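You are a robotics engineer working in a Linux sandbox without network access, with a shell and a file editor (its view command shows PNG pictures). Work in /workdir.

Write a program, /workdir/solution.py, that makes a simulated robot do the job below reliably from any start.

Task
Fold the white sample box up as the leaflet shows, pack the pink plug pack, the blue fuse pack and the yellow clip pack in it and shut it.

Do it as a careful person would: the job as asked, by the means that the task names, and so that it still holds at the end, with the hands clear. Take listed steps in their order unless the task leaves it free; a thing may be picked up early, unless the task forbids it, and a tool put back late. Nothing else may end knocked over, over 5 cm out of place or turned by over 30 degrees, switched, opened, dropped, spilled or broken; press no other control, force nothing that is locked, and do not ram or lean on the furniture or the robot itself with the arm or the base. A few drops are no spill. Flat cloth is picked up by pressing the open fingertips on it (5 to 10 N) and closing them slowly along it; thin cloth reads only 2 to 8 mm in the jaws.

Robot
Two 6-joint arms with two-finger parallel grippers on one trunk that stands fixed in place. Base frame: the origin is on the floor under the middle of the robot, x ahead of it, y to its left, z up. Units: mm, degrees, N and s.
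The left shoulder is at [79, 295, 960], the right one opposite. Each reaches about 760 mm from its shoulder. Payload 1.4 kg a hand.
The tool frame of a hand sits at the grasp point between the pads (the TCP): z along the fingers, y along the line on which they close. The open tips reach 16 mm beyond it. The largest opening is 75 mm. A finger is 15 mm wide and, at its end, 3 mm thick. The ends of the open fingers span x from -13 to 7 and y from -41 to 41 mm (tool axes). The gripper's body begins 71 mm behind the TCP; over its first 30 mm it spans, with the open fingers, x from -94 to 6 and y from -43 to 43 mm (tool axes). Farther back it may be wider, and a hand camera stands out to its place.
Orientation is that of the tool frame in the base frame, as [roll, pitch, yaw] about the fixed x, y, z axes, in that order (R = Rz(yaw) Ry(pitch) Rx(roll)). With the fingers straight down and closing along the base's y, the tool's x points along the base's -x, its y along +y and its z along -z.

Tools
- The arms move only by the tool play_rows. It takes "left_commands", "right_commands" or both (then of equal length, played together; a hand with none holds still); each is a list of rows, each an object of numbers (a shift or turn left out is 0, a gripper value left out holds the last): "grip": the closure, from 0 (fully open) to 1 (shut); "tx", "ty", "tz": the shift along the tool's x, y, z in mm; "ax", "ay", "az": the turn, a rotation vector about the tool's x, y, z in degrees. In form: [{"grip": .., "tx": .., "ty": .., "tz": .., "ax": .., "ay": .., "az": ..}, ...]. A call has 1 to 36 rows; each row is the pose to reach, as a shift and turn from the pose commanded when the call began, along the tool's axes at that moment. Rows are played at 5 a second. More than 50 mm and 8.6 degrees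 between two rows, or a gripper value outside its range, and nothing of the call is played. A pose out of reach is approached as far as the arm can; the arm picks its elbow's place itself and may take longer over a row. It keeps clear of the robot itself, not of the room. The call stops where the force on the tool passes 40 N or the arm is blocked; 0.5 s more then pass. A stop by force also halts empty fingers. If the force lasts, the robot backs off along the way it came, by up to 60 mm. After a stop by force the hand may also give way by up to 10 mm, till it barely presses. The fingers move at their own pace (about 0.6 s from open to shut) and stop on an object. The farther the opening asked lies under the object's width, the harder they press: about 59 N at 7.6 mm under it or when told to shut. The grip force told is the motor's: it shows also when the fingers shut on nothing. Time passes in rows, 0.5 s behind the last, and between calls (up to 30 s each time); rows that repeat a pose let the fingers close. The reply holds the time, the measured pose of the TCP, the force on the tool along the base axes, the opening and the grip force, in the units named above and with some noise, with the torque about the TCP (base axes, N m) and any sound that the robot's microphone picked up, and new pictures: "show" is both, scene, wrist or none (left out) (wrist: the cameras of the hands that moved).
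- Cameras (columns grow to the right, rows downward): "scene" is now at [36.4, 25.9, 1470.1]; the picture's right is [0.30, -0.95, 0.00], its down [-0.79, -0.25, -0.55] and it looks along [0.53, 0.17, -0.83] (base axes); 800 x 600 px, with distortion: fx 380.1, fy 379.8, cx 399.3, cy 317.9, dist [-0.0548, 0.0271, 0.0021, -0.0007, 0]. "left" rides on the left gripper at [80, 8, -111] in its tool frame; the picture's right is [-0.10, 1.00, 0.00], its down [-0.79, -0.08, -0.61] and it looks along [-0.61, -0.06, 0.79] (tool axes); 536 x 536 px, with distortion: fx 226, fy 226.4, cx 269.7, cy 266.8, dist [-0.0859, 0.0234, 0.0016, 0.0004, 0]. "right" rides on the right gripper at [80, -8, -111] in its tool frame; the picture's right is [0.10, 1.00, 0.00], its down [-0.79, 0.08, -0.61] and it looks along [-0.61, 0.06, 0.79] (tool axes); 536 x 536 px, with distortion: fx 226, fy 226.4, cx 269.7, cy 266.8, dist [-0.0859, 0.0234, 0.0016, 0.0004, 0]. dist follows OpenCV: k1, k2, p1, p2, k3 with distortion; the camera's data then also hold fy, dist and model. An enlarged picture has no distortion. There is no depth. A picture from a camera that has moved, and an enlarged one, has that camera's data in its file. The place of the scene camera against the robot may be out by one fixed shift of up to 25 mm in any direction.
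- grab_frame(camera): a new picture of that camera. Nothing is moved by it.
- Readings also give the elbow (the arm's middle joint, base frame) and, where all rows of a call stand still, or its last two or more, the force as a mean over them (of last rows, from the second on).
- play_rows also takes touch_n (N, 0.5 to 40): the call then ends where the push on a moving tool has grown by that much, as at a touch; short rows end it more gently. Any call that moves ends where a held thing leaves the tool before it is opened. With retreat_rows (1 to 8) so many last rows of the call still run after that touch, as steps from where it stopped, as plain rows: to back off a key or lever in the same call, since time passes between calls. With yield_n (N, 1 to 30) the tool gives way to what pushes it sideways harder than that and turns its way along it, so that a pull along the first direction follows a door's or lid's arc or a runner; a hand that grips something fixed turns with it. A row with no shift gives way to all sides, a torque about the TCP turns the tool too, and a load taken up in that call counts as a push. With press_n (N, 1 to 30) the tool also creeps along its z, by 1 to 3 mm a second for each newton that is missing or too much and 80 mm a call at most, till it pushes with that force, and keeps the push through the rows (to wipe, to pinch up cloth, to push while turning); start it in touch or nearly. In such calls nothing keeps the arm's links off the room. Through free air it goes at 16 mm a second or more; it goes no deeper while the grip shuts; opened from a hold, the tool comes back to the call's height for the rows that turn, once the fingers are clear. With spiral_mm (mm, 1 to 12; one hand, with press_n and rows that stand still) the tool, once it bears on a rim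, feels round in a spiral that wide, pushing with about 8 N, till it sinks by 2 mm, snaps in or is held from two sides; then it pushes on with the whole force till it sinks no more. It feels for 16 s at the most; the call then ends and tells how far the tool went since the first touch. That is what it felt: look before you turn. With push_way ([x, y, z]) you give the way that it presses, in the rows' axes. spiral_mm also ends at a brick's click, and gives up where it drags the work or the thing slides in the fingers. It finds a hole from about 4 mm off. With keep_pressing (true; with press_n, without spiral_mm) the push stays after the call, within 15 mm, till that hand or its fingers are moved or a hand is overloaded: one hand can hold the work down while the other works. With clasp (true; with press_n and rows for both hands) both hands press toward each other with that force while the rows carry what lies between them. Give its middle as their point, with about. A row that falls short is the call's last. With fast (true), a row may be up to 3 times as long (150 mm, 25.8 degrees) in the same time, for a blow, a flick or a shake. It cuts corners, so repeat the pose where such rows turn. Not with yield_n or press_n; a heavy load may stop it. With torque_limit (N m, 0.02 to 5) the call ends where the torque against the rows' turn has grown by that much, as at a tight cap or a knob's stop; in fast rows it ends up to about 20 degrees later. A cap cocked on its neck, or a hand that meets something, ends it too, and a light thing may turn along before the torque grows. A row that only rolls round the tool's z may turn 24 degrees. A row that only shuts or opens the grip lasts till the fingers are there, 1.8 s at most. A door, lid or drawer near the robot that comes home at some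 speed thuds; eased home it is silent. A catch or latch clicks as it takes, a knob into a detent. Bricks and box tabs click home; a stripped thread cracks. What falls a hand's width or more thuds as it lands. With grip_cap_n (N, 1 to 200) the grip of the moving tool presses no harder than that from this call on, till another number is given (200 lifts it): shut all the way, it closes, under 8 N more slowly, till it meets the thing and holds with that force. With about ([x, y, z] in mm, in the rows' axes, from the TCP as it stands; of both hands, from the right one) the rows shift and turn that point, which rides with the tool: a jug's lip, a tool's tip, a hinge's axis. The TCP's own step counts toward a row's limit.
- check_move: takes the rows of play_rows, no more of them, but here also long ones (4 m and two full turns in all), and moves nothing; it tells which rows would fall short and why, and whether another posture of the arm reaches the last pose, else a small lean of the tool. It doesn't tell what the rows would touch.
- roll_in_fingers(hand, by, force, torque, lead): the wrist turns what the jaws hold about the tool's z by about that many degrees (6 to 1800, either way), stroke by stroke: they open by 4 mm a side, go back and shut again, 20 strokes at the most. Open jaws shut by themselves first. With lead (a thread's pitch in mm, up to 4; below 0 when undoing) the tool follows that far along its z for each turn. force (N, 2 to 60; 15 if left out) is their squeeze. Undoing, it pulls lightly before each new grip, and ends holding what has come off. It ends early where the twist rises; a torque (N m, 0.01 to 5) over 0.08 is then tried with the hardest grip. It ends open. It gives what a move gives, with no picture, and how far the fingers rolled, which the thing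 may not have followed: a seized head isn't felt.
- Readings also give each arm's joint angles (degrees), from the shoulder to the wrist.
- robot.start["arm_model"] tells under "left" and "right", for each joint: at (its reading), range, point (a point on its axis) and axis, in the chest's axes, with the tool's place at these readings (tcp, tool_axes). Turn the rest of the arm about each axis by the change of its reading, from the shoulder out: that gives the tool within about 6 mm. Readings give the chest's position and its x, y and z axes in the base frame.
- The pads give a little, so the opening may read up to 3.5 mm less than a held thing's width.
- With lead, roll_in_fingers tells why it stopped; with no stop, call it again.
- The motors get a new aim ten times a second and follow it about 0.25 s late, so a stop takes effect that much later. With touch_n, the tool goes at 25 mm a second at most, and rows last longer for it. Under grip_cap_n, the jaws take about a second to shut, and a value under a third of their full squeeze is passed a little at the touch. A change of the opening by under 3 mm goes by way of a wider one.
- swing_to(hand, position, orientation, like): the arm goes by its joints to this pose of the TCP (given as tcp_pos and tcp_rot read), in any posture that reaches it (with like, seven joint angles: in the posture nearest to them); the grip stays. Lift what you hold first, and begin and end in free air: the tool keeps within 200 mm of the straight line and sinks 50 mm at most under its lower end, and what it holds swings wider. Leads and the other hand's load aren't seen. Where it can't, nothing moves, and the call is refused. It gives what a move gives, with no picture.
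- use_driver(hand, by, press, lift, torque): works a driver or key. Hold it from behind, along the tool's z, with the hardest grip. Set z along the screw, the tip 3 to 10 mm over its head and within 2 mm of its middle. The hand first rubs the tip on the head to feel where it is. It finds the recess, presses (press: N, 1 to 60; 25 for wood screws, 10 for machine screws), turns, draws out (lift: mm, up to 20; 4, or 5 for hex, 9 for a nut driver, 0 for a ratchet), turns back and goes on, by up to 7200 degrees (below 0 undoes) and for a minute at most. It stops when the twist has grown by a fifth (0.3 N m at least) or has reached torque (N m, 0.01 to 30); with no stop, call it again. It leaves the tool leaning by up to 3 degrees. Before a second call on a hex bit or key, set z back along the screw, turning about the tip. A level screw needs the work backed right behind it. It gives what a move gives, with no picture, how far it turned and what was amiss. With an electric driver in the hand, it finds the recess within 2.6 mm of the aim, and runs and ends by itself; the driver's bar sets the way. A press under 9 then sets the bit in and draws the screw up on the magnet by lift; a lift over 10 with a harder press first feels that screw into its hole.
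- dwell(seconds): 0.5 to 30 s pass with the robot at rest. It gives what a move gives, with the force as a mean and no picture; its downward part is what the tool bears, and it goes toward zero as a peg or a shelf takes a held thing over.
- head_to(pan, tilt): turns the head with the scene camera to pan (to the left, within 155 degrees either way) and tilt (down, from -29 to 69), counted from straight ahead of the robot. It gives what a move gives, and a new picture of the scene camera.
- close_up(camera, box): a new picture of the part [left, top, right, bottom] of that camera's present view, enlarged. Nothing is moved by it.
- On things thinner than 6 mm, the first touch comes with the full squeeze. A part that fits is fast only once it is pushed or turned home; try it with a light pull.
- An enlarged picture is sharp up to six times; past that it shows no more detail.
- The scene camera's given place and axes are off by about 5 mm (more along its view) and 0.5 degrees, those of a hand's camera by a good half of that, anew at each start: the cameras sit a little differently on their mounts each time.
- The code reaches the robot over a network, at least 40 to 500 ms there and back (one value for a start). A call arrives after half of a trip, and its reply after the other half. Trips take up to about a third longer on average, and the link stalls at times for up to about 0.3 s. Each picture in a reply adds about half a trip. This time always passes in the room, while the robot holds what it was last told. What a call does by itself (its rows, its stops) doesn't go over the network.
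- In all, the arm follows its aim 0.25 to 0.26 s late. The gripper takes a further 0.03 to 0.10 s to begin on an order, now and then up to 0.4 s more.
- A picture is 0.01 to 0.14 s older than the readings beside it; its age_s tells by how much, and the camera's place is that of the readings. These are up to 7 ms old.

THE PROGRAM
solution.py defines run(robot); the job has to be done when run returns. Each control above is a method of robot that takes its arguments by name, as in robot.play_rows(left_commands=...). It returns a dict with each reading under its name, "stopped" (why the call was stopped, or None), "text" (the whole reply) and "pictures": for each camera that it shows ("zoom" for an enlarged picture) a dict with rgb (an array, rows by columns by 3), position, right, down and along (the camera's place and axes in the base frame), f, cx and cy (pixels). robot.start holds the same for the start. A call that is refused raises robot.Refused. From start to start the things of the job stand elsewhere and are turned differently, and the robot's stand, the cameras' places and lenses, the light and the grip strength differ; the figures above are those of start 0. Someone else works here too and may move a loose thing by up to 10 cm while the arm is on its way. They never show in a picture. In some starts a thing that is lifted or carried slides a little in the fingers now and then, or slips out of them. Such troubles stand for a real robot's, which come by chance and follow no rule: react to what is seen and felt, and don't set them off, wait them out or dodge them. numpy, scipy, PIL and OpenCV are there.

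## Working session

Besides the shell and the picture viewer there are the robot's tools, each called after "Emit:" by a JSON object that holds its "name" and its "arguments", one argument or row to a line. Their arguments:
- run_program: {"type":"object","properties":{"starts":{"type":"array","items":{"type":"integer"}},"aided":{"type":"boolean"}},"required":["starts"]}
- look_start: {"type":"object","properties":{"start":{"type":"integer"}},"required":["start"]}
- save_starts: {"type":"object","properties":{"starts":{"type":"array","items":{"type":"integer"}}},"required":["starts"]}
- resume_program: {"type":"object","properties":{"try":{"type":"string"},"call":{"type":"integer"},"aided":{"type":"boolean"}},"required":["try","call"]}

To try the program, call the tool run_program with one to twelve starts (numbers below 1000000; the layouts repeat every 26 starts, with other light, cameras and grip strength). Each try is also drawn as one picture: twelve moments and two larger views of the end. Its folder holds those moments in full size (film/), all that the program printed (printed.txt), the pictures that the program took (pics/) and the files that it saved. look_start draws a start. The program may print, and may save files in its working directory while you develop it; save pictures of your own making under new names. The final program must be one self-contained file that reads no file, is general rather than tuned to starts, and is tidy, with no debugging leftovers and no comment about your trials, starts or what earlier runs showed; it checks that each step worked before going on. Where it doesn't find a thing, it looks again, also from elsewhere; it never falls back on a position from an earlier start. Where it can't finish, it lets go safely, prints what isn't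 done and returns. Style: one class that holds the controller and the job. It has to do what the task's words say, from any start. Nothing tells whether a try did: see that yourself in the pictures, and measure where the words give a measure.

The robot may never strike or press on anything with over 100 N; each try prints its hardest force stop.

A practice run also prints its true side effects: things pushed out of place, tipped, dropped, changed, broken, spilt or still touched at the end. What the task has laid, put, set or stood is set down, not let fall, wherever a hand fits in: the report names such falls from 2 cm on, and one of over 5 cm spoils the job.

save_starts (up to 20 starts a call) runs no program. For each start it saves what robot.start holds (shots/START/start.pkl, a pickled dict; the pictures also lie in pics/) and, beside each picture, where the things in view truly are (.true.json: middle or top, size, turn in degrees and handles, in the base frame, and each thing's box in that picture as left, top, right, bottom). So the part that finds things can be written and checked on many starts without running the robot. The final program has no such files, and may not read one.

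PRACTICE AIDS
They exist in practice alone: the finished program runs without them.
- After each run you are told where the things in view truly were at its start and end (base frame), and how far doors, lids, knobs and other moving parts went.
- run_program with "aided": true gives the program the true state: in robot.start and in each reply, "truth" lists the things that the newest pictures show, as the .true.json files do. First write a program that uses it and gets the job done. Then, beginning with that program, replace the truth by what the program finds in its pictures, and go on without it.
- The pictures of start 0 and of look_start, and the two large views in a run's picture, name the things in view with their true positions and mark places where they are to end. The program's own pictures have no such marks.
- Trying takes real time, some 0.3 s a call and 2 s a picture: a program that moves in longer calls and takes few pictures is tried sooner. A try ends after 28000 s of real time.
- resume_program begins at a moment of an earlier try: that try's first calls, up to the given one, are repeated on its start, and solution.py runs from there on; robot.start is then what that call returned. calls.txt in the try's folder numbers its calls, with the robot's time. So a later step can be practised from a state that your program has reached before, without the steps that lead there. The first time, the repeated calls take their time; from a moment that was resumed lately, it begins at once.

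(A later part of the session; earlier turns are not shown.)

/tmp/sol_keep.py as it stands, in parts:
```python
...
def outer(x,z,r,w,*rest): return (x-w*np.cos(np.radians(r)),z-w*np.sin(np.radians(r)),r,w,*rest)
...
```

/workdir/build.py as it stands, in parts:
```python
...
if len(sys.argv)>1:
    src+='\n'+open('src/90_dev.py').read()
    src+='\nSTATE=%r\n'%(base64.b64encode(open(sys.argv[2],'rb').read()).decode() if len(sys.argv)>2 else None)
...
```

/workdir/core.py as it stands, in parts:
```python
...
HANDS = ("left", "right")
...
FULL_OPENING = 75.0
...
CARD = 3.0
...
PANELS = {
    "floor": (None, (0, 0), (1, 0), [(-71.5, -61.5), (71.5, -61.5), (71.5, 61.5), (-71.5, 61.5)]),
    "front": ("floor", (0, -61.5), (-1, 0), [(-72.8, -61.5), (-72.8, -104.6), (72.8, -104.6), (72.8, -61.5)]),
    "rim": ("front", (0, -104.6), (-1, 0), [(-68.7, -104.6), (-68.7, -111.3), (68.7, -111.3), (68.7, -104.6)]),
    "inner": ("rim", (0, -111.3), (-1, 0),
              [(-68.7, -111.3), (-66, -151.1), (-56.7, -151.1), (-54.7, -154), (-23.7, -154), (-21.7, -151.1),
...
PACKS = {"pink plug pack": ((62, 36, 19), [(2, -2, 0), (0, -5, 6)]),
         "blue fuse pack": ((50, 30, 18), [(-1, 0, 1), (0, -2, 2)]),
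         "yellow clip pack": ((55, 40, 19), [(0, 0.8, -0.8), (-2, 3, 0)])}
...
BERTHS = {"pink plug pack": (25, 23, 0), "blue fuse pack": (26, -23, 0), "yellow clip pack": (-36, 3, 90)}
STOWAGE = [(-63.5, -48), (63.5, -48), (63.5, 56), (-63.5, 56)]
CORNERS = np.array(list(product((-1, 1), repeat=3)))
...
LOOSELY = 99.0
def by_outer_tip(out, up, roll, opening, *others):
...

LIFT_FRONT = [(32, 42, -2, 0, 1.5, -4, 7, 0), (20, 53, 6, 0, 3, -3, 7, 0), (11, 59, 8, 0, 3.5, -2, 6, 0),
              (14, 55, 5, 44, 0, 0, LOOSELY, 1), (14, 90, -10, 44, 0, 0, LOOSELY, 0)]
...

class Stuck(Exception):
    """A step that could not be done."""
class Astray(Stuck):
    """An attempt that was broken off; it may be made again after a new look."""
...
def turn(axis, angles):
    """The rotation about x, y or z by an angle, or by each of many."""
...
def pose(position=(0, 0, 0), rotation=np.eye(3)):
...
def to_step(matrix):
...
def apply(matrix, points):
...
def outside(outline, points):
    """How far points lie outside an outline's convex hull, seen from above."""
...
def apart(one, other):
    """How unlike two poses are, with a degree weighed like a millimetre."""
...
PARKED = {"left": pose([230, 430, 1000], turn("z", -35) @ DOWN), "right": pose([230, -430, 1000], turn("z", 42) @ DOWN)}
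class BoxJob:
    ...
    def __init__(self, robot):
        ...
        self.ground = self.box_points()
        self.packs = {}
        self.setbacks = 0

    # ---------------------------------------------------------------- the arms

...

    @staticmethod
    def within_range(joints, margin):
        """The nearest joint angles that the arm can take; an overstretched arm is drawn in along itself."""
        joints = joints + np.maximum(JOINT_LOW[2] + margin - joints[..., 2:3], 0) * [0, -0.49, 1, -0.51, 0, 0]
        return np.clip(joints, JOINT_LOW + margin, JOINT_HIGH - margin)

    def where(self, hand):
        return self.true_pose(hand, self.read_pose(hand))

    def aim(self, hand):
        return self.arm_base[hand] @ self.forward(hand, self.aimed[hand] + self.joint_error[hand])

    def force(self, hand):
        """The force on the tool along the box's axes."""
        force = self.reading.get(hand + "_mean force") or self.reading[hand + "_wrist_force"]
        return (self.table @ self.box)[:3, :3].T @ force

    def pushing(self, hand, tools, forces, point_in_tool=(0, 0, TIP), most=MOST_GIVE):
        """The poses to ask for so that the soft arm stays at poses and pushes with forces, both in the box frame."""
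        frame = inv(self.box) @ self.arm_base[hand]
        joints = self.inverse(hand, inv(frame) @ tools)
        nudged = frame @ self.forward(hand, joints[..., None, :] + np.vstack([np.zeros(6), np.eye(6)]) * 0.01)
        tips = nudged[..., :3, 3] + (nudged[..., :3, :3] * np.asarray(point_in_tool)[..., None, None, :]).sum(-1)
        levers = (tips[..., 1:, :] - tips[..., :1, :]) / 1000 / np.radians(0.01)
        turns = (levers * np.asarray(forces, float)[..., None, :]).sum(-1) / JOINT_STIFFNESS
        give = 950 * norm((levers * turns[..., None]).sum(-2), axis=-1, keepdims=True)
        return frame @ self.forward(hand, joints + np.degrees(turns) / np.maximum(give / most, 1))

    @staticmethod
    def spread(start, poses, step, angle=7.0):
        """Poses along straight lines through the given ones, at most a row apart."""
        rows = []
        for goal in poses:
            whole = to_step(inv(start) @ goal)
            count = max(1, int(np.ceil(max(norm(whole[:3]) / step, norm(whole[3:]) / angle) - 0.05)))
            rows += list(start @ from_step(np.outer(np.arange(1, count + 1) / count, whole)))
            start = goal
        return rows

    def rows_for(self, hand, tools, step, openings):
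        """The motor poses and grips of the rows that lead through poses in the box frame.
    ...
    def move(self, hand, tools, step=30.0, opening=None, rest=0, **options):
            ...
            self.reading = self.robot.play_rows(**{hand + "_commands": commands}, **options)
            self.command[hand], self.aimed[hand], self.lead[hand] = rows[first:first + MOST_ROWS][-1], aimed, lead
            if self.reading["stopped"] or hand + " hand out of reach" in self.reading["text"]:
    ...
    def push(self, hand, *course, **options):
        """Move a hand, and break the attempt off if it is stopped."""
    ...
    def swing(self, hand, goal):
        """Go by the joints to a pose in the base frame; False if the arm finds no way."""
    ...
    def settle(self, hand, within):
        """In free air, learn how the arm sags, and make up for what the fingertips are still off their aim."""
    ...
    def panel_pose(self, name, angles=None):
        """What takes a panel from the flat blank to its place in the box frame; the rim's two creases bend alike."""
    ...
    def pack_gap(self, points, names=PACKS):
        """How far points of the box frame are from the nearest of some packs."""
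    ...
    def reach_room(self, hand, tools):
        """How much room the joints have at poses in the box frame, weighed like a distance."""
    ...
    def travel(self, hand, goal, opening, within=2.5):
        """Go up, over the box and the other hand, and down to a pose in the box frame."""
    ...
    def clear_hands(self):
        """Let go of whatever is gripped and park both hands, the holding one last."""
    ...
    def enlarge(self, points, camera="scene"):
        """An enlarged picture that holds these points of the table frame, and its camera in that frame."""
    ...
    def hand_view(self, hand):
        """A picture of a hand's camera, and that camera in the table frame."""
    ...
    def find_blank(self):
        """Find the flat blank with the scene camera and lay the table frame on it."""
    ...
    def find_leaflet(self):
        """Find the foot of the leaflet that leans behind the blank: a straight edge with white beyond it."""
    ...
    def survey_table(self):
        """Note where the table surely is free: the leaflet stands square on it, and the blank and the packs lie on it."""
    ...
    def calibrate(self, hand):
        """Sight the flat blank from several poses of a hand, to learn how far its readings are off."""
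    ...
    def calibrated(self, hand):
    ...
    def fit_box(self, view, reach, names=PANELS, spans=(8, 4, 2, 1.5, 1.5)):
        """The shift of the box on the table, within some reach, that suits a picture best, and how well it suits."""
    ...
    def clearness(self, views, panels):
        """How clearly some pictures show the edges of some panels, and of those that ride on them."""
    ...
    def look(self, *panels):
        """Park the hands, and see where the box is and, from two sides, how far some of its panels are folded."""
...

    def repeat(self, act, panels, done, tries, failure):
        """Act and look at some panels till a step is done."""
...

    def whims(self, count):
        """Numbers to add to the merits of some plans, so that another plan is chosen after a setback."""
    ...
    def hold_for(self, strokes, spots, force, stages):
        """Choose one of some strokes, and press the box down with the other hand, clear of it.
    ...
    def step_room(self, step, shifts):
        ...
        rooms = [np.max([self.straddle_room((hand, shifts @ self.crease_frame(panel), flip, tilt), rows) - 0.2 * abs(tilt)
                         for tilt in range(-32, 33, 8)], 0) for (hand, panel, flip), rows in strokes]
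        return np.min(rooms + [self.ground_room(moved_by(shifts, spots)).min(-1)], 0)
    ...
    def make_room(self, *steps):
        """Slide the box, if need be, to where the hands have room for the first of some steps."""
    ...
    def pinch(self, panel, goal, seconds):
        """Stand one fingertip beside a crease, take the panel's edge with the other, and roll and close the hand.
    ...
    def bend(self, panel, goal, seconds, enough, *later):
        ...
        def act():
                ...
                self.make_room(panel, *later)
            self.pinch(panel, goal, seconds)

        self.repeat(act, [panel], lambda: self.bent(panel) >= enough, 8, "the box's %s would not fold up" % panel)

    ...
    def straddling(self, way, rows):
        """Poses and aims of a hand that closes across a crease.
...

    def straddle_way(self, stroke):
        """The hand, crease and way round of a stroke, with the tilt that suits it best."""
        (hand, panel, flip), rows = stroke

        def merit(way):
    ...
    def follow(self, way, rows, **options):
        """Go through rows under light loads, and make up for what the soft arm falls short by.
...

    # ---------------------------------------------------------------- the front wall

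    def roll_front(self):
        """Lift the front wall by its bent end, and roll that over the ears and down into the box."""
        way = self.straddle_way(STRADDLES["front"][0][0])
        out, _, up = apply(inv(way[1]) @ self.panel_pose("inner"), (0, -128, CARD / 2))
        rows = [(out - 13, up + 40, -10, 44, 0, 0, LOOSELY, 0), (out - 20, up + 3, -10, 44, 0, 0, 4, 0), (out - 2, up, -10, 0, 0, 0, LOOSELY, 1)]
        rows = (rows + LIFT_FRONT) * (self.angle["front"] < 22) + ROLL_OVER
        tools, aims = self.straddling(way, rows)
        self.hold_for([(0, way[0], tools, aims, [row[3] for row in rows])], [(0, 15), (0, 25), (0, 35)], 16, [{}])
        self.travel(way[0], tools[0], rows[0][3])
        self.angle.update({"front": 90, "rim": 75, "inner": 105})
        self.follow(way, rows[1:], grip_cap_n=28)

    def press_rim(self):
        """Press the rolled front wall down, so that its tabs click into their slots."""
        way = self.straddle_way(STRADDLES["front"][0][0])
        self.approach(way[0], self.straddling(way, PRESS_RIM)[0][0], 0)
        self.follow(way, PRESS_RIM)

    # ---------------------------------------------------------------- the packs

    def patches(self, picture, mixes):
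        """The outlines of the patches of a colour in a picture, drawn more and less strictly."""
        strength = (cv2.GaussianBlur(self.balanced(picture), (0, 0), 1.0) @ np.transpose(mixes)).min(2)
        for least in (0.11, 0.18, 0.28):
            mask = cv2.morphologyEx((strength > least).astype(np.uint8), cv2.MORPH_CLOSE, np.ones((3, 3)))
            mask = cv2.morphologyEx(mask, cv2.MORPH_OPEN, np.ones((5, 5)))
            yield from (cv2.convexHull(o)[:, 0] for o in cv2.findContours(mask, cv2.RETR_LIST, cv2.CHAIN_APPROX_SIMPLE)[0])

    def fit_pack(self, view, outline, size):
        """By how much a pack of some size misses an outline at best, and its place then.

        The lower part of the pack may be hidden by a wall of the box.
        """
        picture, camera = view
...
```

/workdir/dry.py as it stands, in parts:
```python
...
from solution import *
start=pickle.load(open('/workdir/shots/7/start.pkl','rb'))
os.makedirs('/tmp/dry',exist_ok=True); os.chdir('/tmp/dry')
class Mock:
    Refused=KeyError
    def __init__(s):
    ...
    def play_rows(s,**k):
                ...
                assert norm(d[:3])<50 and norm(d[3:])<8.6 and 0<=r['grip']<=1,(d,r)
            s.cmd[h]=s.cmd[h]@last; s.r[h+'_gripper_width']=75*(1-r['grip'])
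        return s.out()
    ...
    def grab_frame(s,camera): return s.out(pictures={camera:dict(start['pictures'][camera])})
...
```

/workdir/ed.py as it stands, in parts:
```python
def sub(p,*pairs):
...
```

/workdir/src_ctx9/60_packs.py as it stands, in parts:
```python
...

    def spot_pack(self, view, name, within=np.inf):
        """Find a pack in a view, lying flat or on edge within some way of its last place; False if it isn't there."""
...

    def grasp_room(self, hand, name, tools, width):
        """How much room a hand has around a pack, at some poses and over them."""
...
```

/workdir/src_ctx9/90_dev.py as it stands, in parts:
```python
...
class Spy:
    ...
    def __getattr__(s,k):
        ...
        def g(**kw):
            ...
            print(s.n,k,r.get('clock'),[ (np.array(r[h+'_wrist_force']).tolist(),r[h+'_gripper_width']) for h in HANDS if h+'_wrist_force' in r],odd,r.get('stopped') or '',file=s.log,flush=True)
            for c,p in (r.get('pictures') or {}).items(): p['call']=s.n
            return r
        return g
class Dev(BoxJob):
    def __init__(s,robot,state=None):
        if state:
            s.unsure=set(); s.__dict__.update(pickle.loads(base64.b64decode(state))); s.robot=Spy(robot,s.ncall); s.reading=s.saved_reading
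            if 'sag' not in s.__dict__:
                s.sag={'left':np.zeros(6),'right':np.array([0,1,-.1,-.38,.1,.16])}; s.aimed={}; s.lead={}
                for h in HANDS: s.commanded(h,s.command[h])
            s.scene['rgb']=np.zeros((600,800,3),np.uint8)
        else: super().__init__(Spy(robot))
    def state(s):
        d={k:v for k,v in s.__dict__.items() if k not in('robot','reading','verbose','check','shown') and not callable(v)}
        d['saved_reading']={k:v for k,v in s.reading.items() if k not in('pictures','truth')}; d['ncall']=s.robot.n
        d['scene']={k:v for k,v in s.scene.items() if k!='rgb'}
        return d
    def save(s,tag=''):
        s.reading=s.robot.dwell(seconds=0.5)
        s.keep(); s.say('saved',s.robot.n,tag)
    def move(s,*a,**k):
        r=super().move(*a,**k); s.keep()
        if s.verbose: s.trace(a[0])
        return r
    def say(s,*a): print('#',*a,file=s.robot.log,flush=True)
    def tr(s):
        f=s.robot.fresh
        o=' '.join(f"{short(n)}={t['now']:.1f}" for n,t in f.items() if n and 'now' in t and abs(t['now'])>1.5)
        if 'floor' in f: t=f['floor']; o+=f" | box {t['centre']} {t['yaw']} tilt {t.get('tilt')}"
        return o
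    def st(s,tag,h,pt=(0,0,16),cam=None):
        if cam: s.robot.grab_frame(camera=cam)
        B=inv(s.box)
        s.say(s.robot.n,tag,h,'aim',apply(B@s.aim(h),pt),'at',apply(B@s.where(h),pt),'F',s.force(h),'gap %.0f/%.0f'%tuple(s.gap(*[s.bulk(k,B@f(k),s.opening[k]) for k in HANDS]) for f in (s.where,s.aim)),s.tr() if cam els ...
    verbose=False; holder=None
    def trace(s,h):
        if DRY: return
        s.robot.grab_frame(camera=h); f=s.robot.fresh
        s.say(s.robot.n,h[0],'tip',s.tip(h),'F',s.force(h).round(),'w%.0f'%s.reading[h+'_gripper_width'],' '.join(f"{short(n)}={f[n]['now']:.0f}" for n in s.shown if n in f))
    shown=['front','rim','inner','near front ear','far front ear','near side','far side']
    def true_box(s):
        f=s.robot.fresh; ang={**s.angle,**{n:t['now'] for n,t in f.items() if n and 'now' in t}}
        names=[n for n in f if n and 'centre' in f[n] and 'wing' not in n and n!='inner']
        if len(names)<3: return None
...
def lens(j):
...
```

```bash
cd /workdir && python3 - <<'E'
from ed import *
cut('00','LIFT_FRONT = ','class Stuck','''def by_flap(back, rise, flap, off, opening, *others):
    """A row with the outer fingertip some way off the flap, at some angles of the back wall, the lid's rise and the flap."""
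    tip = np.exp(1j * np.radians([90, back, 180 - rise, 180 - rise + flap])) @ [1.5, 43.2, 112.9, 21.5 - (1.5 + off) * 1j]
    return by_outer_tip(-123 - tip.real, tip.imag, rise - 65, opening, *others)


# The front wall: getting under its flat end, or around its bent one; tucking that into the box; locking it.
WEDGE = [(106, 25, -45, 0, 0, 0, LOOSELY, 0), (101, 3, -45, 0, 0, 0, 3, 0), (80, 2, -45, 0, 1, 0, 4, 0),
         (69, 14, -45, 0, 4, -1.5, 6, 0), (58, 35, -42, 0, 3, -1.5, 8, 0), (46, 50, -38, 0, 2, -1.5, 8, 0),
         (31, 61, -34, 10, 2, -1, 8, 0), (14, 68, -29, 20, 2, 0, 8, 0), (-2, 69, -24, 25, 2, 1, 6, 0),
         (-16, 66, -22, 25, 2, 2.5, 4, 0), (-18, 56, -22, 25, 2, 8, LOOSELY, 0)]
FORK = [by_outer_tip(*row) for row in (
    (85, 50, -48, 20, 0, 0, LOOSELY, 0), (58, 20, -50, 20, 0, 0, 3, 0), (40, 27, -50, 20, 2, 0, 6, 0),
    (25, 33, -50, 20, 3, -1, 7, 0), (14, 35, -50, 20, 4, -1, 7, 0), (5, 35, -48, 30, 5, 0, 4, 0),
    (3.5, 33, -40, 34, 5, 1, 3, 0), (3.5, 35, -28, 30.5, 3, 7, LOOSELY, 0))]
TUCK = [by_outer_tip(*row) for row in (
    (4, 39, -20, 25, 2, 8, LOOSELY, 1), (3.5, 34, -17, 25, 3, 8, LOOSELY, 2), (3.5, 31, -12, 28, 3, 8, LOOSELY, 3),
    (3.5, 26, 0, 28, 2, 6, LOOSELY, 2), (3.5, 12, 0, 28, 1, 2, LOOSELY, 1), (2.5, 10, 0, 18, 1, 2, LOOSELY, 0.6),
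    (2, 10, 0, 13, 1, 2, LOOSELY, 0.6), (-3, 10, 0, 0, 0, 2, LOOSELY, 2), (10, 12, 0, 30, 0, 0, LOOSELY, 0.6),
    (10, 60, 0, 30, 0, 0, LOOSELY, 0))]
PRESS_RIM = [(-3.8, 58, 0, 0, 0, 0, 1.5, 0), (-3.8, 50, 0, 0, 0, 0, 1.5, 0), (-3.8, 46, 0, 0, 0, 2, LOOSELY, 0),
             (-3.8, 46, 0, 0, 0, 10, LOOSELY, 0.4), (-3.8, 46, 0, 0, 0, 22, LOOSELY, 1), (-3.8, 60, 0, 0, 0, 0, LOOSELY, 0)]

# The lid. The right hand tips the box by its front wall, keeps it from sliding, and then takes the lid's corner
# between its fingertips to fold the flap in. The left hand gets under the lid, turns it over, and then backs the box.
TIP_BOX = [(-17, 62, 0, 27, 0, 0, LOOSELY, 0), (-17, 52, 0, 27, 0, 0, 2.5, 0), (-17, 27, 0, 27, 0, 0, 3, 0),
           (-3.3, 27, 0, 0, 0, 0, LOOSELY, 1), (3.4, 31, -14, 0, 0, -1.5, LOOSELY, 0)]
HOLD_BOX = [(-3.3, 27, 0, 0, 0, 0, 2, 0), (-3.3, 27, 0, 0, 0, 8, LOOSELY, 0)]
STOP_FRONT = [by_outer_tip(*row) for row in (
    (-3.3, 27, 0, 0, 1, 0, LOOSELY, 0), (3, 27, 0, 24, 0.5, 0, LOOSELY, 0.6), (2, 40, -5, 28, 0.5, 0, LOOSELY, 0),
    (2, 38, -25, 40, 0.5, 0, LOOSELY, 0), (3, 35, -45, 40, 0.5, 0, LOOSELY, 0), (4, 34, -48, 0, 0.5, 0, LOOSELY, 0.6))]
TURN_LID = [(182, 44, -45, 0, 0, 0, LOOSELY, 0), (176, 10, -45, 0, 0, 0, 4, 0), (130, 14, -45, 0, 0, 0, 9, 0),
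            (122, 45, -45, 0, 0, -1.5, 9, 0), (104, 80, -45, 0, 1, -1, 9, 0), (80, 104, -43, 0, 1, -1, 9, 0),
            (54, 119, -40, 0, 1.5, 0, 9, 0), (6, 131, -40, 0, 1.5, 0, 9, 0), (-28, 127, -42, 0, 2, 1, 6, 0),
            (-54, 113, -34, 0, 1.5, 1.5, 9, 0), (-70, 92, -28, 0, 1, 2, 2.5, 0)]
STOP_BACK = [(-62, 112, -28, 0, 0, 0, LOOSELY, 0), (30, 100, -12, 0, 0, 0, LOOSELY, 0), (30, 8, -8, 0, 0, 0, 3, 0),
             (12, 4, -8, 0, 0, 0, 2, 0), (12, -2, -8, 0, 0, 3, LOOSELY, 0), (12, 0, -8, 0, 0, 15, LOOSELY, 0)]
TAKE_FLAP = [(24, 45, -48, 0, 0, 0, LOOSELY, 0), (30, 105, -45, 0, 0, 0, LOOSELY, 0), by_flap(91, 32, 58, 22, 34, 0, 0, LOOSELY, 0),
             by_flap(91, 32, 58, 9, 34, 0, 0, 2, 0), by_flap(91, 32, 64, 0, 34, 1.3, 2.2, LOOSELY, 0)]
FOLD_FLAP = [by_flap(89, 31, 74, 0, 34, 2.2, 2.5, 3, 0), by_flap(86, 28, 87, 0, 30.5, 3.2, 2.6, 3, 0),
             by_flap(86, 25, 98, 0, 27, 4, 2.6, 2.5, 0), by_flap(86, 21, 107, 0, 27, 4.8, 2.4, 2, 0),
             by_flap(86, 17, 107, 0, 27, 4.8, 2.2, 2.5, 0), by_flap(86, 13.5, 104, 0, 27, 4.2, 2, LOOSELY, 0)]
PRESS_LID = [by_outer_tip(*row) for row in (
    (-9, 48, -38, 30.5, 1, 2, LOOSELY, 0), (-4.5, 47, -25, 34, 0, 2.5, 3, 0), (-4, 46.5, -10, 34, 0, 4, LOOSELY, 0),
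    (-4, 46, 2.5, 34, 0, 9, LOOSELY, 3), (-4, 46, 2.5, 34, 0, 0, LOOSELY, 0), (-4, 75, 0, 34, 0, 0, LOOSELY, 0))]

# Who works at which crease and which way round; the rows and the spots on the table that a step needs room for.
AT_FRONT, AT_BACK = ("right", "front", 1), ("left", "back", -1)
STRADDLES = {"front": ({AT_FRONT: [WEDGE[1], WEDGE[8], FORK[1], TUCK[4], PRESS_RIM[0]]},
                       [(0, -140, 5), (0, -165, 5), (0, -182, 20), (0, 25, 0)]),
             "lid": ({AT_FRONT: [TIP_BOX[0], TAKE_FLAP[1], TAKE_FLAP[2], FOLD_FLAP[-1], PRESS_LID[-1]],
                      AT_BACK: [TURN_LID[0], TURN_LID[7], TURN_LID[-1], STOP_BACK[1], STOP_BACK[-1]]}, [(0, 75, 0)])}


''')
sub('00',('''        self.packs = {}
''','''        self.packs = {}
        self.set_down = set()
        self.clicks = 0
'''))
sub('10',('''            self.command[hand], self.aimed[hand], self.lead[hand] = rows[first''','''            self.clicks += self.reading["text"].count("click")
            self.command[hand], self.aimed[hand], self.lead[hand] = rows[first'''))
sub('35',('for (hand, panel, flip), rows in strokes]','for (hand, panel, flip), rows in strokes.items()]'))
sub('50',('''    def straddle_way(self, stroke):
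        """The hand, crease and way round of a stroke, with the tilt that suits it best."""
        (hand, panel, flip), rows = stroke
''','''    def straddle_way(self, step, post):
        """A hand, its crease and its way round, with the tilt that suits a step best."""
        (hand, panel, flip), rows = post, STRADDLES[step][0][post]
'''),('''    # ---------------------------------------------------------------- the front wall
''','''    def begin(self, way, rows, go, **options):
        """Go to the first of some rows, and follow the others."""
        go(way[0], self.straddling(way, rows)[0][0], rows[0][3])
        self.follow(way, rows[1:], **options)

    # ---------------------------------------------------------------- the front wall
'''))
cut('50','    def roll_front',None,'''    def roll_front(self):
        """Lift the front wall by its bent end, and roll that over the ears and down into the box.

        The ears of sagging sides stand too high for the rim, so the left hand sets the sides upright halfway.
        """
        self.make_room("front")
        way, rows = self.straddle_way("front", AT_FRONT), WEDGE if self.bent("rim") < 62 else FORK
        tools, aims = self.straddling(way, rows)
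        self.hold_for([(0, "right", tools, aims, [row[3] for row in rows])], [(0, 15), (0, 25), (0, 35)], 16, [{}])
        self.begin(way, rows, self.travel, grip_cap_n=28)
        self.angle.update(front=90, rim=45)
        self.press_ears(["far back ear", "near back ear"], 12, self.travel)
        self.angle.update({"rim": 90, "near side": 88, "far side": 88, "near front ear": 90, "far front ear": 90})
        self.follow(way, TUCK)

    def press_rim(self):
        """Press the rolled front wall down, so that its tabs click into their slots."""
        self.begin(self.straddle_way("front", AT_FRONT), PRESS_RIM, self.approach)

    def front_stands(self):
        return self.angle["front"] > 80 and self.bent("rim") > 150

    def fold_front(self):
        self.bend("rim", 85, 1, 10, "front")
        for _ in range(3):
            self.repeat(self.roll_front, ["rim", "front"], self.front_stands, 3, "the box's front wall would not roll in")
            self.attempt(self.press_rim, ["rim", "front"])
            if self.front_stands() and self.clicks >= 2:
                return
        if not self.front_stands():
            raise Stuck("the box's front wall would not lock")

''')
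cut('25','    def repeat','    def whims','''    def attempt(self, act, panels):
        """Act as far as it goes, and look at some panels."""
        try:
            act()
        except (Astray, self.robot.Refused) as why:
            print("Broke an attempt off:", why)
        self.look(*panels)

    def repeat(self, act, panels, done, tries, failure):
        """Make attempts till a step is done."""
        setbacks = 0
        for _ in range(tries):
            if done():
                return
            self.setbacks, before = setbacks, dict(self.angle)
            self.attempt(act, panels)
            setbacks += not panels or self.angle[panels[0]] < before[panels[0]] + 6
        if failure and not done():
            raise Stuck(failure)

''')
cut('60','    def spot_pack','    def grasp_room','''    def spot_pack(self, view, name, within=np.inf, most_miss=2.4):
        """Find a pack in a view, lying flat or on edge within some way of its last place; False if it isn't there."""
        (length, width, depth), mixes = PACKS[name]
        last, fits = self.packs.get(name, [pose()])[0], []
        for outline in self.patches(view[0], mixes):
            for doubt, size in ((0, (length, width, depth)), (0.7, (length, depth, width))):
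                miss, place = self.fit_pack(view, outline, np.array(size))
                if miss + doubt < most_miss and norm((place - last)[:2, 3]) < within:
                    around = pose(rotation=turn("z", 180 * (place[:3, 0] @ last[:3, 0] < 0)))
                    fits.append((miss + doubt, place @ around, np.array(size)))
        if fits:
            self.packs[name] = min(fits, key=lambda f: f[0])[1:]
        return bool(fits)

    def find_packs(self, names):
        """Look for some packs where they were last or before the box, then all around it, then from either side."""
        around = [(x, y, 0) for x in (-230, 230) for y in (-450, 260)]
        likely = np.vstack([apply(self.packs[n][0], CORNERS * (50, 50, 10)) if n in self.packs else
                            [(x, y, 0) for x in (-200, 200) for y in (-380, -120)] for n in names])
        for most_miss in (2.4, 4.5):
            for points, camera in ((likely, "scene"), (around, "scene"), (around, "right"), (around, "left")):
                view = self.enlarge(points, camera)
                names = [n for n in names if not self.spot_pack(view, n, most_miss=most_miss)]
                if not names:
                    return
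        if set(names) - self.set_down:
            raise Stuck("the %s was not found" % names[0])

    def stowed(self, name):
        place, size = self.packs[name]
        return outside(STOWAGE, apply(inv(self.box) @ place, CORNERS * size / 2)).max() < 0

''')
s=open('src/60_packs.py').read().rstrip()+'''

    def berth(self, name, mirror):
        x, y, yaw = BERTHS[name]
        return pose([x * mirror[0], y * mirror[1], CARD + self.packs[name][1][2] / 2], turn("z", yaw))[None]

    def stowing_trouble(self, mirror):
        """How hard it would be to bring the packs to their berths, mirrored so."""
        packs, trouble = dict(self.packs), 0
        for name in PACKS:
            merit, *_, goal = self.plan_carry(name, inv(self.box) @ packs[name][0], self.berth(name, mirror))
            self.packs[name], trouble = (self.box @ goal, packs[name][1]), trouble + np.exp(-merit / 6)
        self.packs = packs
        return trouble

    def plan_stow(self, name, mirror):
        """The way to carry a pack to its berth or, if no hand can, to a free spot before the box."""
        (place, size), berth = self.packs[name], self.berth(name, mirror)
        start, others = inv(self.box) @ place, [n for n in PACKS if n != name]
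        plans = [self.plan_carry(name, start, berth)]
        for x, y, yaw in product((-70, 0, 70), (-125, -160), range(0, 180, 30)) if plans[0][0] < -7 else ():
            spot = pose([x, y, size[2] / 2], turn("z", yaw))
            if outside(self.ground, apply(self.box, spot[:3, 3])) < -15 and self.pack_gap(spot[:3, 3], others) > 42:
                merit, *plan = self.plan_carry(name, start, spot[None])
                plans.append((min(merit, self.plan_carry(name, spot, berth)[0]) - 3, *plan))
        return max(plans, key=lambda p: p[0])[1:]

    def take_pack(self, name, hand, grasp, width):
        """Look at a pack from close by, and grip it."""
        def tool(back):
            return inv(self.box) @ self.packs[name][0] @ grasp @ pose([0, 0, -back])

        size = self.packs[name][1]
        self.travel(hand, tool(55), FULL_OPENING, 4)
        if not (self.spot_pack(self.hand_view(hand), name, 14) or self.setbacks) or any(size != self.packs[name][1]):
            raise Astray("the %s is not where it was" % name)
        inside = outside(PANELS["floor"][3], tool(0)[:3, 3]) < 0
        self.push(hand, [tool(55), tool(24)], 15.0, min(width + (11 if inside else 18), FULL_OPENING))
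        self.settle(hand, 1.5)
        self.set_down.discard(name)
        self.push(hand, [tool(0)], 8.0)
        self.push(hand, [], opening=0, rest=5, grip_cap_n=25)
        if not -6 < self.reading[hand + "_gripper_width"] - width < 4:
            raise Astray("the %s was missed" % name)

    def convey(self, hand, grasp, start, goal):
        """Carry a pack low over the table, and just over the box's walls, from one place to above another."""
        shares, yaw = np.linspace(0, 1, 13), to_step(inv(start) @ goal)[5]
        middles = start[:3, 3] + np.outer(shares, (goal - start)[:3, 3])
        middles[:, 2] += np.interp(outside(PANELS["floor"][3], middles), (55, 85), (56, 28))
        ways = [pose(middles, turn("z", shares * a) @ start[:3, :3]) @ grasp for a in (yaw, yaw - np.copysign(360, yaw))]
        self.push(hand, max(ways, key=lambda w: self.reach_room(hand, w).min()), 20.0)

    def put_down(self, hand, tool, width):
        """Lower a pack till it bears, and let go of it."""
        self.push(hand, [pose([0, 0, 25]) @ tool], 12.0)
        self.settle(hand, 1.5)
        self.push(hand, [pose([0, 0, 6]) @ tool, self.pushing(hand, pose([0, 0, -2]) @ tool, [0, 0, -1.5])], 7.0)
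        if self.reading[hand + "_gripper_width"] < width - 8:
            raise Astray("a pack has slipped out of the hand")
        tool = inv(self.box) @ self.where(hand)
        self.push(hand, [tool], rest=1)
        self.push(hand, [tool] * 4 + [pose([0, 0, 55]) @ tool], 14.0, min(width + 9, FULL_OPENING))

    def carry(self, name, hand, grasp, width, goal):
        """Bring a pack to a goal; if the box isn't where it was by then, bring it back."""
        self.take_pack(name, hand, grasp, width)
        start = inv(self.box) @ self.packs[name][0]
        self.convey(hand, grasp, start, goal)
        shift, score = self.fit_box(self.hand_view(hand), 6, spans=(4, 3, 2, 1.5))
        if score < 0.35 and not self.setbacks:
            self.convey(hand, grasp, goal, start)
            goal = start
        elif score > 0.5 and apart(goal, shift @ goal) > 4:
            self.box = self.box @ shift
        self.push(hand, [pose([0, 0, self.tip(hand)[2] - 8]) @ goal @ grasp])
        self.settle(hand, 2.5)
        self.put_down(hand, goal @ grasp, width)
        self.packs[name] = self.box @ goal, self.packs[name][1]
        self.set_down.add(name)

    def stow(self, name, mirror):
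        def done():
            self.find_packs([n for n in PACKS if n == name or not self.stowed(n)])
            return name in self.set_down and self.stowed(name)

        self.repeat(lambda: self.carry(name, *self.plan_stow(name, mirror)), [], done, 6, None)
        if not (done() or self.stowed(name)):
            raise Stuck("the %s could not be packed" % name)

    def pack_box(self):
        self.make_room("lid")
        self.find_packs(list(PACKS))
        mirror = min(product((1, -1), repeat=2), key=self.stowing_trouble)
        for name in PACKS:
            self.stow(name, mirror)

'''
open('src/60_packs.py','w').write(s)
open('src/70_lid.py','w').write('''    # ---------------------------------------------------------------- the lid

    def lid_rise(self):
        """By how many degrees the lid stands open."""
        return 180 - self.angle["back"] - self.angle["lid"]

    def turn_lid(self, front, back):
        """Turn the back wall and the lid over the box, till the flap is a little above the front wall."""
        if self.lid_rise() > 75:
            self.begin(front, TIP_BOX, self.approach, grip_cap_n=40)
            if not 4 < self.reading["right_gripper_width"] < 15:
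                raise Astray("the box's front wall was missed")
            self.angle["back"] += 14
            self.begin(back, TURN_LID[:4], self.travel)
            self.angle.update(back=60, lid=30)
            self.follow(front, HOLD_BOX)
            self.follow(back, TURN_LID[4:-2])
            self.follow(front, STOP_FRONT)
        else:
            self.begin(front, [TAKE_FLAP[0], STOP_FRONT[-1]], self.approach, grip_cap_n=40)
            self.begin(back, TURN_LID[-5:-2], self.travel)
        self.follow(back, TURN_LID[-2:])

    def close_lid(self):
        """Turn the lid over, tuck its flap behind the front wall and press it flush; the sprung flap keeps it shut."""
        front, back = self.straddle_way("lid", AT_FRONT), self.straddle_way("lid", AT_BACK)
        if self.lid_rise() < 16:
            self.begin(front, PRESS_LID[-1:] + PRESS_LID[2:], self.approach)
        else:
            self.turn_lid(front, back)
            self.follow(front, TAKE_FLAP)
            self.follow(back, STOP_BACK)
            self.holder = "left"
            self.follow(front, [(out - 2 * min(self.setbacks, 2), *rest) for out, *rest in FOLD_FLAP] + PRESS_LID)
            self.follow(back, STOP_BACK[-3:0:-1])
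            self.holder = None
        self.angle.update(back=87, lid=93, flap=87)

    def shut_box(self):
        self.repeat(self.close_lid, ["lid", "back"], lambda: self.lid_rise() < 3, 6, "the lid would not stay shut")

''')
open('src/80_job.py','w').write('''    # ---------------------------------------------------------------- the job

    def get_ready(self):
        for hand in HANDS:
            self.swing(hand, PARKED[hand])
        self.find_blank()
        self.find_leaflet()
        self.find_packs(list(PACKS))
        self.survey_table()
        for hand in HANDS:
            self.repeat(lambda: self.calibrate(hand), [], lambda: self.calibrated(hand), 3,
                        "the %s hand's camera did not see the box" % hand)

    def fold_sides(self):
        self.bend("near side", 142, 12, 74)
        self.bend("far side", 142, 12, 74, "far front ear", "front")

    def fold_ears(self):
        for ear in ("far back ear", "near back ear", "far front ear", "near front ear"):
            self.fold_ear(ear, "far front ear", "front")
        for side in ("far side", "near side"):
            self.right_side(side)

    def fold_lid_edges(self):
        self.bend("near wing", 160, 8, 84, "flap", "far wing", "lid")
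        self.bend("far wing", 160, 8, 84, "flap", "lid")
        self.bend("flap", 104, 2, 50, "lid")

    def run(self):
        steps = [("finding the box and the packs", self.get_ready), ("folding the sides up", self.fold_sides),
                 ("folding the ears in", self.fold_ears), ("locking the front wall", self.fold_front),
                 ("folding the lid's wings and flap", self.fold_lid_edges), ("packing", self.pack_box),
                 ("shutting the box", self.shut_box)]
        while steps:
            try:
                steps[0][1]()
            except (Stuck, self.robot.Refused) as why:
                self.clear_hands()
                print("Stopped: %s. Not done: %s." % (why, ", ".join(name for name, _ in steps)))
                return
            steps.pop(0)
        print("The box is folded, packed and shut.")
''')
E
tail -5 src/45_ears.py src/40_fold.py | cat -A | cut -c1-60 | tail -14; grep -h '^#' runs/060_start7/log.txt | cut -c1-170; cat exp/e37.py
```

```text
# 331 LOOK [-45.3  20.1  -0.4] front=90 rim=91 inner=88 FS=89 FFE=90 FBE=83 NS=89 NFE=90 NBE=89
# 337 LOOK [-46.3  20.1  -0.3] front=90 rim=91 inner=88 FS=89 FFE=90 FBE=83 NS=89 NFE=90 NBE=89
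# 343 LOOK [-47.   20.   -0.3] front=90 rim=91 inner=88 FS=89 FFE=90 FBE=83 NS=89 NFE=90 NBE=89 NW=11
# 348 LOOK [-47.5  20.   -0.3] front=90 rim=91 inner=88 FS=89 FFE=90 FBE=83 NS=89 NFE=90 NBE=89 NW=82
# 352 l 1 w 18 g 0 roll 31 tilt 0 in [-36.9   3.9] out [-21.9  13. ] F [-2.  1. 14.] est 156 NW=156.7 NBE=89.1 FBE=83.2 NS=89.1 FS=89.1 inner=88.3 NFE=89.5 
# 354 l 1 w 18 g 0 roll 31 tilt 0 in [-37.1   3.6] out [-22.   12.7] F [-0.  1. 14.] est 156 NW=156.7 NBE=89.1 FBE=83.2 NS=89.1 FS=89.1 inner=88.4 NFE=89.5 
# 357 LOOK [-47.9  20.2  -0.3] front=89 rim=91 inner=88 FS=89 FFE=90 FBE=83 NS=89 NFE=90 NBE=89 NW=94
# saved 358 
# 363 LOOK [-48.   20.2  -0.1] front=89 rim=91 inner=88 FS=89 FFE=90 FBE=83 NS=89 NFE=90 NBE=89 NW=94
# 368 LOOK [-48.   20.5  -0.1] front=89 rim=91 inner=88 FS=89 FFE=90 FBE=83 FW=8 NS=89 NFE=90 NBE=89 NW=94
# 373 LOOK [-58.8  13.3   5. ] front=89 rim=91 inner=88 FS=89 FFE=90 FBE=83 FW=35 NS=89 NFE=90 NBE=89 NW=93
# 378 LOOK [-59.1  13.3   5.1] front=89 rim=91 inner=88 FS=89 FFE=90 FBE=83 FW=81 NS=89 NFE=90 NBE=89 NW=93
# 382 l -1 w 18 g 0 roll 32 tilt -1 in [-38.2   2.3] out [-23.   11.8] F [ 3. -1.  7.] est 156 FW=147.0 NW=93.3 FBE=83.2 NBE=89.0 FS=89.1 NS=89.1 inner=88.4 rim=90.6 fron
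# 384 l -1 w 18 g 0 roll 32 tilt -1 in [-38.5   2.1] out [-23.3  11.6] F [ 3. -1.  8.] est 157 FW=147.4 NW=93.3 FBE=83.1 NBE=89.0 FS=89.1 NS=89.1 inner=88.5 rim=90.6 fron
# 387 LOOK [-59.6  13.3   5.4] front=89 rim=91 inner=88 FS=89 FFE=90 FBE=83 FW=88 NS=89 NFE=90 NBE=89 NW=93
# saved 388 
# 393 LOOK [-59.9  14.    5.4] front=89 rim=91 inner=88 flap=23 FS=89 FFE=90 FBE=83 FW=88 NS=89 NFE=90 NBE=89 NW=93
# 398 LOOK [-59.6  13.9   5.5] front=89 rim=90 inner=88 flap=86 FS=89 FFE=90 FBE=83 FW=88 NS=89 NFE=90 NBE=89 NW=93
# 402 l -1 w 16 g 0 roll 31 tilt -0 in [-38.6   3.2] out [-24.7  11.6] F [ 3. -1. 13.] est 160 flap=158.2 NW=93.2 FW=87.8 NBE=88.9 FBE=83.1 NS=89.1 FS=89.1 inner=88.5 NFE
# 404 l -1 w 15 g 0 roll 31 tilt -0 in [-38.6   3.1] out [-25.7  10.8] F [ 2. -2. 14.] est 162 flap=160.4 NW=93.2 FW=87.7 NBE=88.9 FBE=83.1 NS=89.1 FS=89.1 inner=88.5 NFE
# 407 LOOK [-59.6  13.9   5.5] front=89 rim=90 inner=88 flap=96 FS=89 FFE=90 FBE=83 FW=88 NS=89 NFE=90 NBE=89 NW=93
# saved 408 
# saved 410 
def run(robot):
    j=Dev(robot,STATE)
    for n in ('front','rim','inner','near side','far side','near front ear','far front ear'): j.angle[n]=j.true_angle[n]=89.5
    for p,g,e in (('near wing',160,86),('far wing',160,86),('flap',162,90)):
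        try: j.bend(p,g,e)
        except Stuck as x: j.say(x)
        j.save()
    j.park('left'); j.save(); j.snap('a',(0,90,20),170)tail: option used in invalid context -- 5
```

```bash
cd /workdir && python3 - <<'E'
from ed import *
sub('00',('(182, 44, -45, 0, 0, 0, LOOSELY, 0), (176, 10,','(188, 44, -45, 0, 0, 0, LOOSELY, 0), (180, 10,'))
sub('40',('self.pinch(panel, goal, seconds)\n\n        self.repeat','self.pinch(panel, goal + 4 * self.setbacks, seconds)\n\n        self.repeat'))
cut('60','    def convey','    def stow(','''    @staticmethod
    def lifted(places):
        """Places of a pack as it is carried: low over the table, and just over the box's walls."""
        heights = np.interp(outside(PANELS["floor"][3], places[..., :3, 3]), (55, 85), (56, 28))
        return pose(np.multiply.outer(heights, (0, 0, 1))) @ places

    def convey(self, hand, grasp, start, goal):
        """Carry a pack from one place to above another, turning it the way that the wrist allows."""
        shares, yaw = np.linspace(0, 1, 13), to_step(inv(start) @ goal)[5]
        middles = start[:3, 3] + np.outer(shares, (goal - start)[:3, 3])
        ways = [self.lifted(pose(middles, turn("z", shares * a) @ start[:3, :3])) @ grasp
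                for a in (yaw, yaw - np.copysign(360, yaw))]
        self.push(hand, max(ways, key=lambda w: self.reach_room(hand, w).min()), 20.0)

    def put_down(self, hand, grasp, width, goal):
        """Lower a pack till it bears, and let go of it."""
        for place in (self.lifted(goal), pose([0, 0, 24]) @ goal):
            self.push(hand, [place @ grasp], 12.0)
            self.settle(hand, 2)
        self.push(hand, [pose([0, 0, 6]) @ goal @ grasp, self.pushing(hand, goal @ grasp, [0, 0, -2])], 7.0)
        if self.reading[hand + "_gripper_width"] < width - 8:
            raise Astray("a pack has slipped out of the hand")
        tool = inv(self.box) @ self.where(hand)
        self.push(hand, [tool], rest=1)
        self.push(hand, [tool] * 4 + [pose([0, 0, 55]) @ tool], 14.0, min(width + 9, FULL_OPENING))

    def carry(self, name, hand, grasp, width, goal):
        """Bring a pack to a goal; if the box isn't where it was by then, bring it back."""
        self.take_pack(name, hand, grasp, width)
        start = inv(self.box) @ self.packs[name][0]
        try:
            self.convey(hand, grasp, start, goal)
            shift, score = self.fit_box(self.hand_view(hand), 6, spans=(4, 3, 2, 1.5))
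            if score < 0.35 and not self.setbacks:
                self.convey(hand, grasp, goal, start)
                goal = start
            elif score > 0.5 and apart(goal, shift @ goal) > 4:
                self.box = self.box @ shift
            self.put_down(hand, grasp, width, goal)
        except (Astray, self.robot.Refused):
            if self.reading[hand + "_gripper_width"] > self.opening[hand] + 8:
                self.move(hand, [pose([0, 0, 4 - self.tip(hand)[2]]) @ inv(self.box) @ self.where(hand)], 8.0)
            raise
        self.packs[name] = self.box @ goal, self.packs[name][1]
        self.set_down.add(name)

''')
sub('60',('if not (done() or self.stowed(name)):','if not self.stowed(name):'))
cut('90','class Dev(BoxJob)',None,'''class Dev(BoxJob):
    verbose=False; cheat=True; t0=time.time(); c0=time.process_time()
    shown=['front','rim','inner','near front ear','far front ear','near side','far side']
    def __init__(s,robot,state=None):
        s.aided=robot.start.get('truth') is not None
        if state:
            s.__dict__.update(pickle.loads(base64.b64decode(state))); s.robot=Spy(robot,s.ncall); s.reading=s.saved_reading
            if 'scene' in s.__dict__: s.lens={**OLD_LENS,'scene':s.__dict__.pop('scene')}
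            for k,v in dict(set_down=set(),clicks=0,setbacks=0,unsure=set(),holder=None,leaflet=pose([170,0,0]),packs={}).items(): s.__dict__.setdefault(k,v)
            for c,p in s.lens.items(): p['rgb']=np.zeros((600,800,3) if c=='scene' else (536,536,3),np.uint8)
            s.aided=True
        else: super().__init__(Spy(robot))
    def state(s):
        d={k:v for k,v in s.__dict__.items() if k not in('robot','reading','verbose','cheat','shown','views') and not callable(v)}
        d['saved_reading']={k:v for k,v in s.reading.items() if k not in('pictures','truth','text','arm_model')}; d['ncall']=s.robot.n
        d['lens']={c:{k:v for k,v in p.items() if k!='rgb' and isinstance(k,str)} for c,p in s.lens.items()}
        return d
    def keep(s):
        with open('states.pkl','ab') as f: pickle.dump((s.robot.n,pickle.dumps(s.state())),f)
    def move(s,*a,**k):
        r=super().move(*a,**k); s.keep()
        if s.verbose: s.trace(a[0])
        return r
    def say(s,*a): print('#',*a,file=s.robot.log,flush=True)
    def trace(s,h):
        if DRY: return
        f={}
        if s.aided and s.verbose>1: s.robot.grab_frame(camera=h); f=s.robot.fresh
        s.say(s.robot.n,'   ',h[0],s.tip(h),'F',s.force(h).round(),'w%.0f'%s.reading[h+'_gripper_width'],' '.join(f"{short(n)}={f[n]['now']:.0f}" for n in s.shown if n in f),'tilt %s'%f['floor']['tilt'] if f.get('floor',{}).get('tilt',0)>1 else '')
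    def true_box(s):
        f=s.robot.fresh; ang={**s.angle,**{n:t['now'] for n,t in f.items() if n and 'now' in t}}
        names=[n for n in f if n and 'centre' in f[n] and 'wing' not in n and n!='inner']
        if len(names)<3: return None
        mid=lambda n:(np.min(PANELS[n][3],0)+np.max(PANELS[n][3],0))/2
        a=np.array([apply(s.panel_pose(n,ang),[*mid(n),1.5]) for n in names])[:,:2]; b=np.array([f[n]['centre'] for n in names])[:,:2]
        za=(a-a.mean(0))@[1,1j]; zb=(b-b.mean(0))@[1,1j]; yaw=np.degrees(np.angle((zb*za.conj()).sum())); R=turn('z',yaw)
        return pose([*(b.mean(0)-R[:2,:2]@a.mean(0)),750],R)
    def spot_box(s,camera,names):
        r=super().spot_box(camera,names); s.views.append((camera,r and (r[0][0].get('call'),r[0][1],r[1],round(float(s.score),2)))); return r
    def read_angles(s,views,*panels):
        if DRY:
            n=panels[0]
            if len(panels)==1 or ' ear' in n: s.angle[n]=min({'rim':10,'flap':58}.get(n,90),s.angle[n]+(45 if ' ear' not in n else 90))
        else: super().read_angles(views,*panels); s.clear=s.clearness(views,panels)
    clear=0
    def look(s,*panels):
        s.verbose=False; s.clear_hands(); s.views=[]; before=pickle.dumps(s.state()); T={}; note=''
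        try: super().look(*panels)
        finally:
            if s.aided and not DRY and panels:
                s.robot.grab_frame(camera='left'); T={n:t['now'] for n,t in s.robot.fresh.items() if n and 'now' in t}
                if 'rim' in T and 'inner' in T: note='(%.0f+%.0f)'%(T['rim'],T['inner'])*('rim' in panels); T['rim']=(T['rim']+T['inner'])/2
                else: T.pop('rim',0)
                T.pop('inner',0)
            with open('looks.pkl','ab') as f: pickle.dump(dict(n=s.robot.n,state=before,panels=panels,views=s.views,truth=T,got=dict(s.angle)),f)
        s.say(s.robot.n,'LOOK t%.0f/%.0f/%.0f'%(s.reading['clock'],time.time()-s.t0,time.process_time()-s.c0),*[v and v[3] for _,v in s.views],'c%.2f'%s.clear*bool(panels),to_step(s.box)[[0,1,5]],' '.join(f'{short(n)}={a:.0f}'+(f'/{T[n]:.0f}' if n in T else '') for n,a in s.angle.items() if n in panels or abs(a-T.get(n,a))>6),note)
        for n in panels:
            if s.cheat and abs(s.angle[n]-T.get(n,s.angle[n]))>9: s.say('  MISREAD',n); s.angle[n]=T[n]
        s.keep()
    def fit_box(s,view,reach,*a,**k):
        s.score=1
        if DRY: return pose(),1
        r=super().fit_box(view,reach,*a,**k); s.score=r[1]
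        if view[0].get('on hand'): s.say(s.robot.n,'  glance %.2f'%r[1],to_step(r[0])[[0,1,5]])
        return r
    def fit_arm(s,h):
        r=super().fit_arm(h); n=len(s.sightings[h])
        if n>4: s.say(s.robot.n,'  cal',h,n,h in s.tip_rays,s.joint_error[h],'res',r[:6*n].reshape(-1,6).std(0),'sag',s.sag[h])
        return r
    def calibrated(s,h): return h in s.sighted_at if DRY else super().calibrated(h)
    def find_blank(s):
        if DRY: s.table=pose([458.36,42.52,750],turn('z',-4.73)); s.arm_base={h:inv(s.table) for h in HANDS}; s.scene_base=inv(s.table)
        else: super().find_blank()
        s.say('table',to_step(s.table)[[0,1,2,5]])
    def spot_pack(s,view,name,within=np.inf,most_miss=2.4):
        if DRY and name in s.packs: return True
        r=super().spot_pack(view,name,within,most_miss)
        s.say(s.robot.n,'  pack',name[:4],within if within<99 else '',r and (to_step(inv(s.box)@s.packs[name][0])[[0,1,5]],s.packs[name][1])); return r
    def slide_box(s,shift): s.say('  slide',to_step(shift)[[0,1,5]]); super().slide_box(shift)
    def plan_pinch(s,*a):
        top,way=super().plan_pinch(*a); s.say('  pinch',a[0],top,way and (way[0],way[1][:2,3],way[2:]),'inset %.0f'%a[1]); return top,way
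    def straddle_way(s,*a):
        w=super().straddle_way(*a); s.say('  way',*a,w[3]); return w
    def attempt(s,act,panels):
        def told():
            try: act()
            except (Astray,s.robot.Refused) as e: s.say(s.robot.n,'  ASTRAY',type(e).__name__,str(e)[:200]); raise
        super().attempt(told,panels)
    def follow(s,way,rows,**k):
        s.say('  follow',way[0],np.array(rows[-1][:6])); s.verbose=2
        if DRY and rows[-1]==TIP_BOX[-1]: s.robot.r.block=8
        try: super().follow(way,rows,**k)
        finally: s.verbose=False
    def press_ears(s,ears,*a):
        s.say('  press',ears); s.verbose=2
        try: super().press_ears(ears,*a)
        finally: s.verbose=False
    def carry(s,name,hand,grasp,width,goal):
        s.say('  carry',name,hand,width,'lean %.0f'%np.degrees(np.arccos(-grasp[2,2])),to_step(goal)[[0,1,5]]); s.verbose=1
        if DRY: s.robot.r.block=width
        super().carry(name,hand,grasp,width,goal)
        if DRY: s.robot.r.block=0
    def close_lid(s):
        s.shown=['back','lid','flap','near wing','far wing']; super().close_lid()
    def snap(s,tag,c=(0,40,0),r=170):
        p,_=s.enlarge(apply(s.box,np.array(c)+np.array([[r*.7,0,0],[-r*.7,0,0],[0,r,0],[0,-r,0]])))
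        cv2.imwrite(f'snap_{s.robot.n:03d}_{tag}.jpg',p['rgb'][...,::-1])
DRY=False
''')
import pickle
st=pickle.load(open('shots/7/start.pkl','rb'))
L={h:{k:v for k,v in st['pictures'][h].items() if k in('f','fy','cx','cy','dist')} for h in('left','right')}
open('src/90_dev.py','a').write('OLD_LENS=%r\n'%L)
sub('dry.py',("s.r[h+'_gripper_width']=75*(1-r['grip'])","s.r[h+'_gripper_width']=max(s.block,75*(1-r['grip']))"),("    Refused=KeyError","    Refused=EOFError; block=0"))
open('exp/f1.py','w').write('def run(robot):\n    Dev(robot).run()\n')
E
tail -1 src/90_dev.py; time ./b f1 - - '.' | cut -c1-130
```

```text
OLD_LENS={'left': {'f': 226.0, 'cx': 269.7, 'cy': 266.8, 'fy': 226.4, 'dist': array([-0.0859,  0.0234,  0.0016,  0.0004,  0.    ])}, 'right': {'f': 226.0, 'cx': 269.7, 'cy': 266.8, 'fy': 226.4, 'dist': array([-0.0859,  0.0234,  0.0016,  0.0004,  0.    ])}}Traceback (most recent call last):
  File "/workdir/dry.py", line 4, in <module>
    import solution as S
  File "/workdir/solution.py", line 1842, in <module>
    OLD_LENS={'left': {'f': 226.0, 'cx': 269.7, 'cy': 266.8, 'fy': 226.4, 'dist': array([-0.0859,  0.0234,  0.0016,  0.0004,  0.    ])}, 'right': {'f': 226.0, 'cx': 269.7, 'cy': 266.8, 'fy': 226.4, 'dist': array([-0.0859,  0.0234,  0.0016,  0.0004,  0.    ])}}
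                                                                                  ^^^^^
NameError: name 'array' is not defined. Did you forget to import 'array'?

real	0m0.895s
user	0m0.924s
sys	0m0.101s
```

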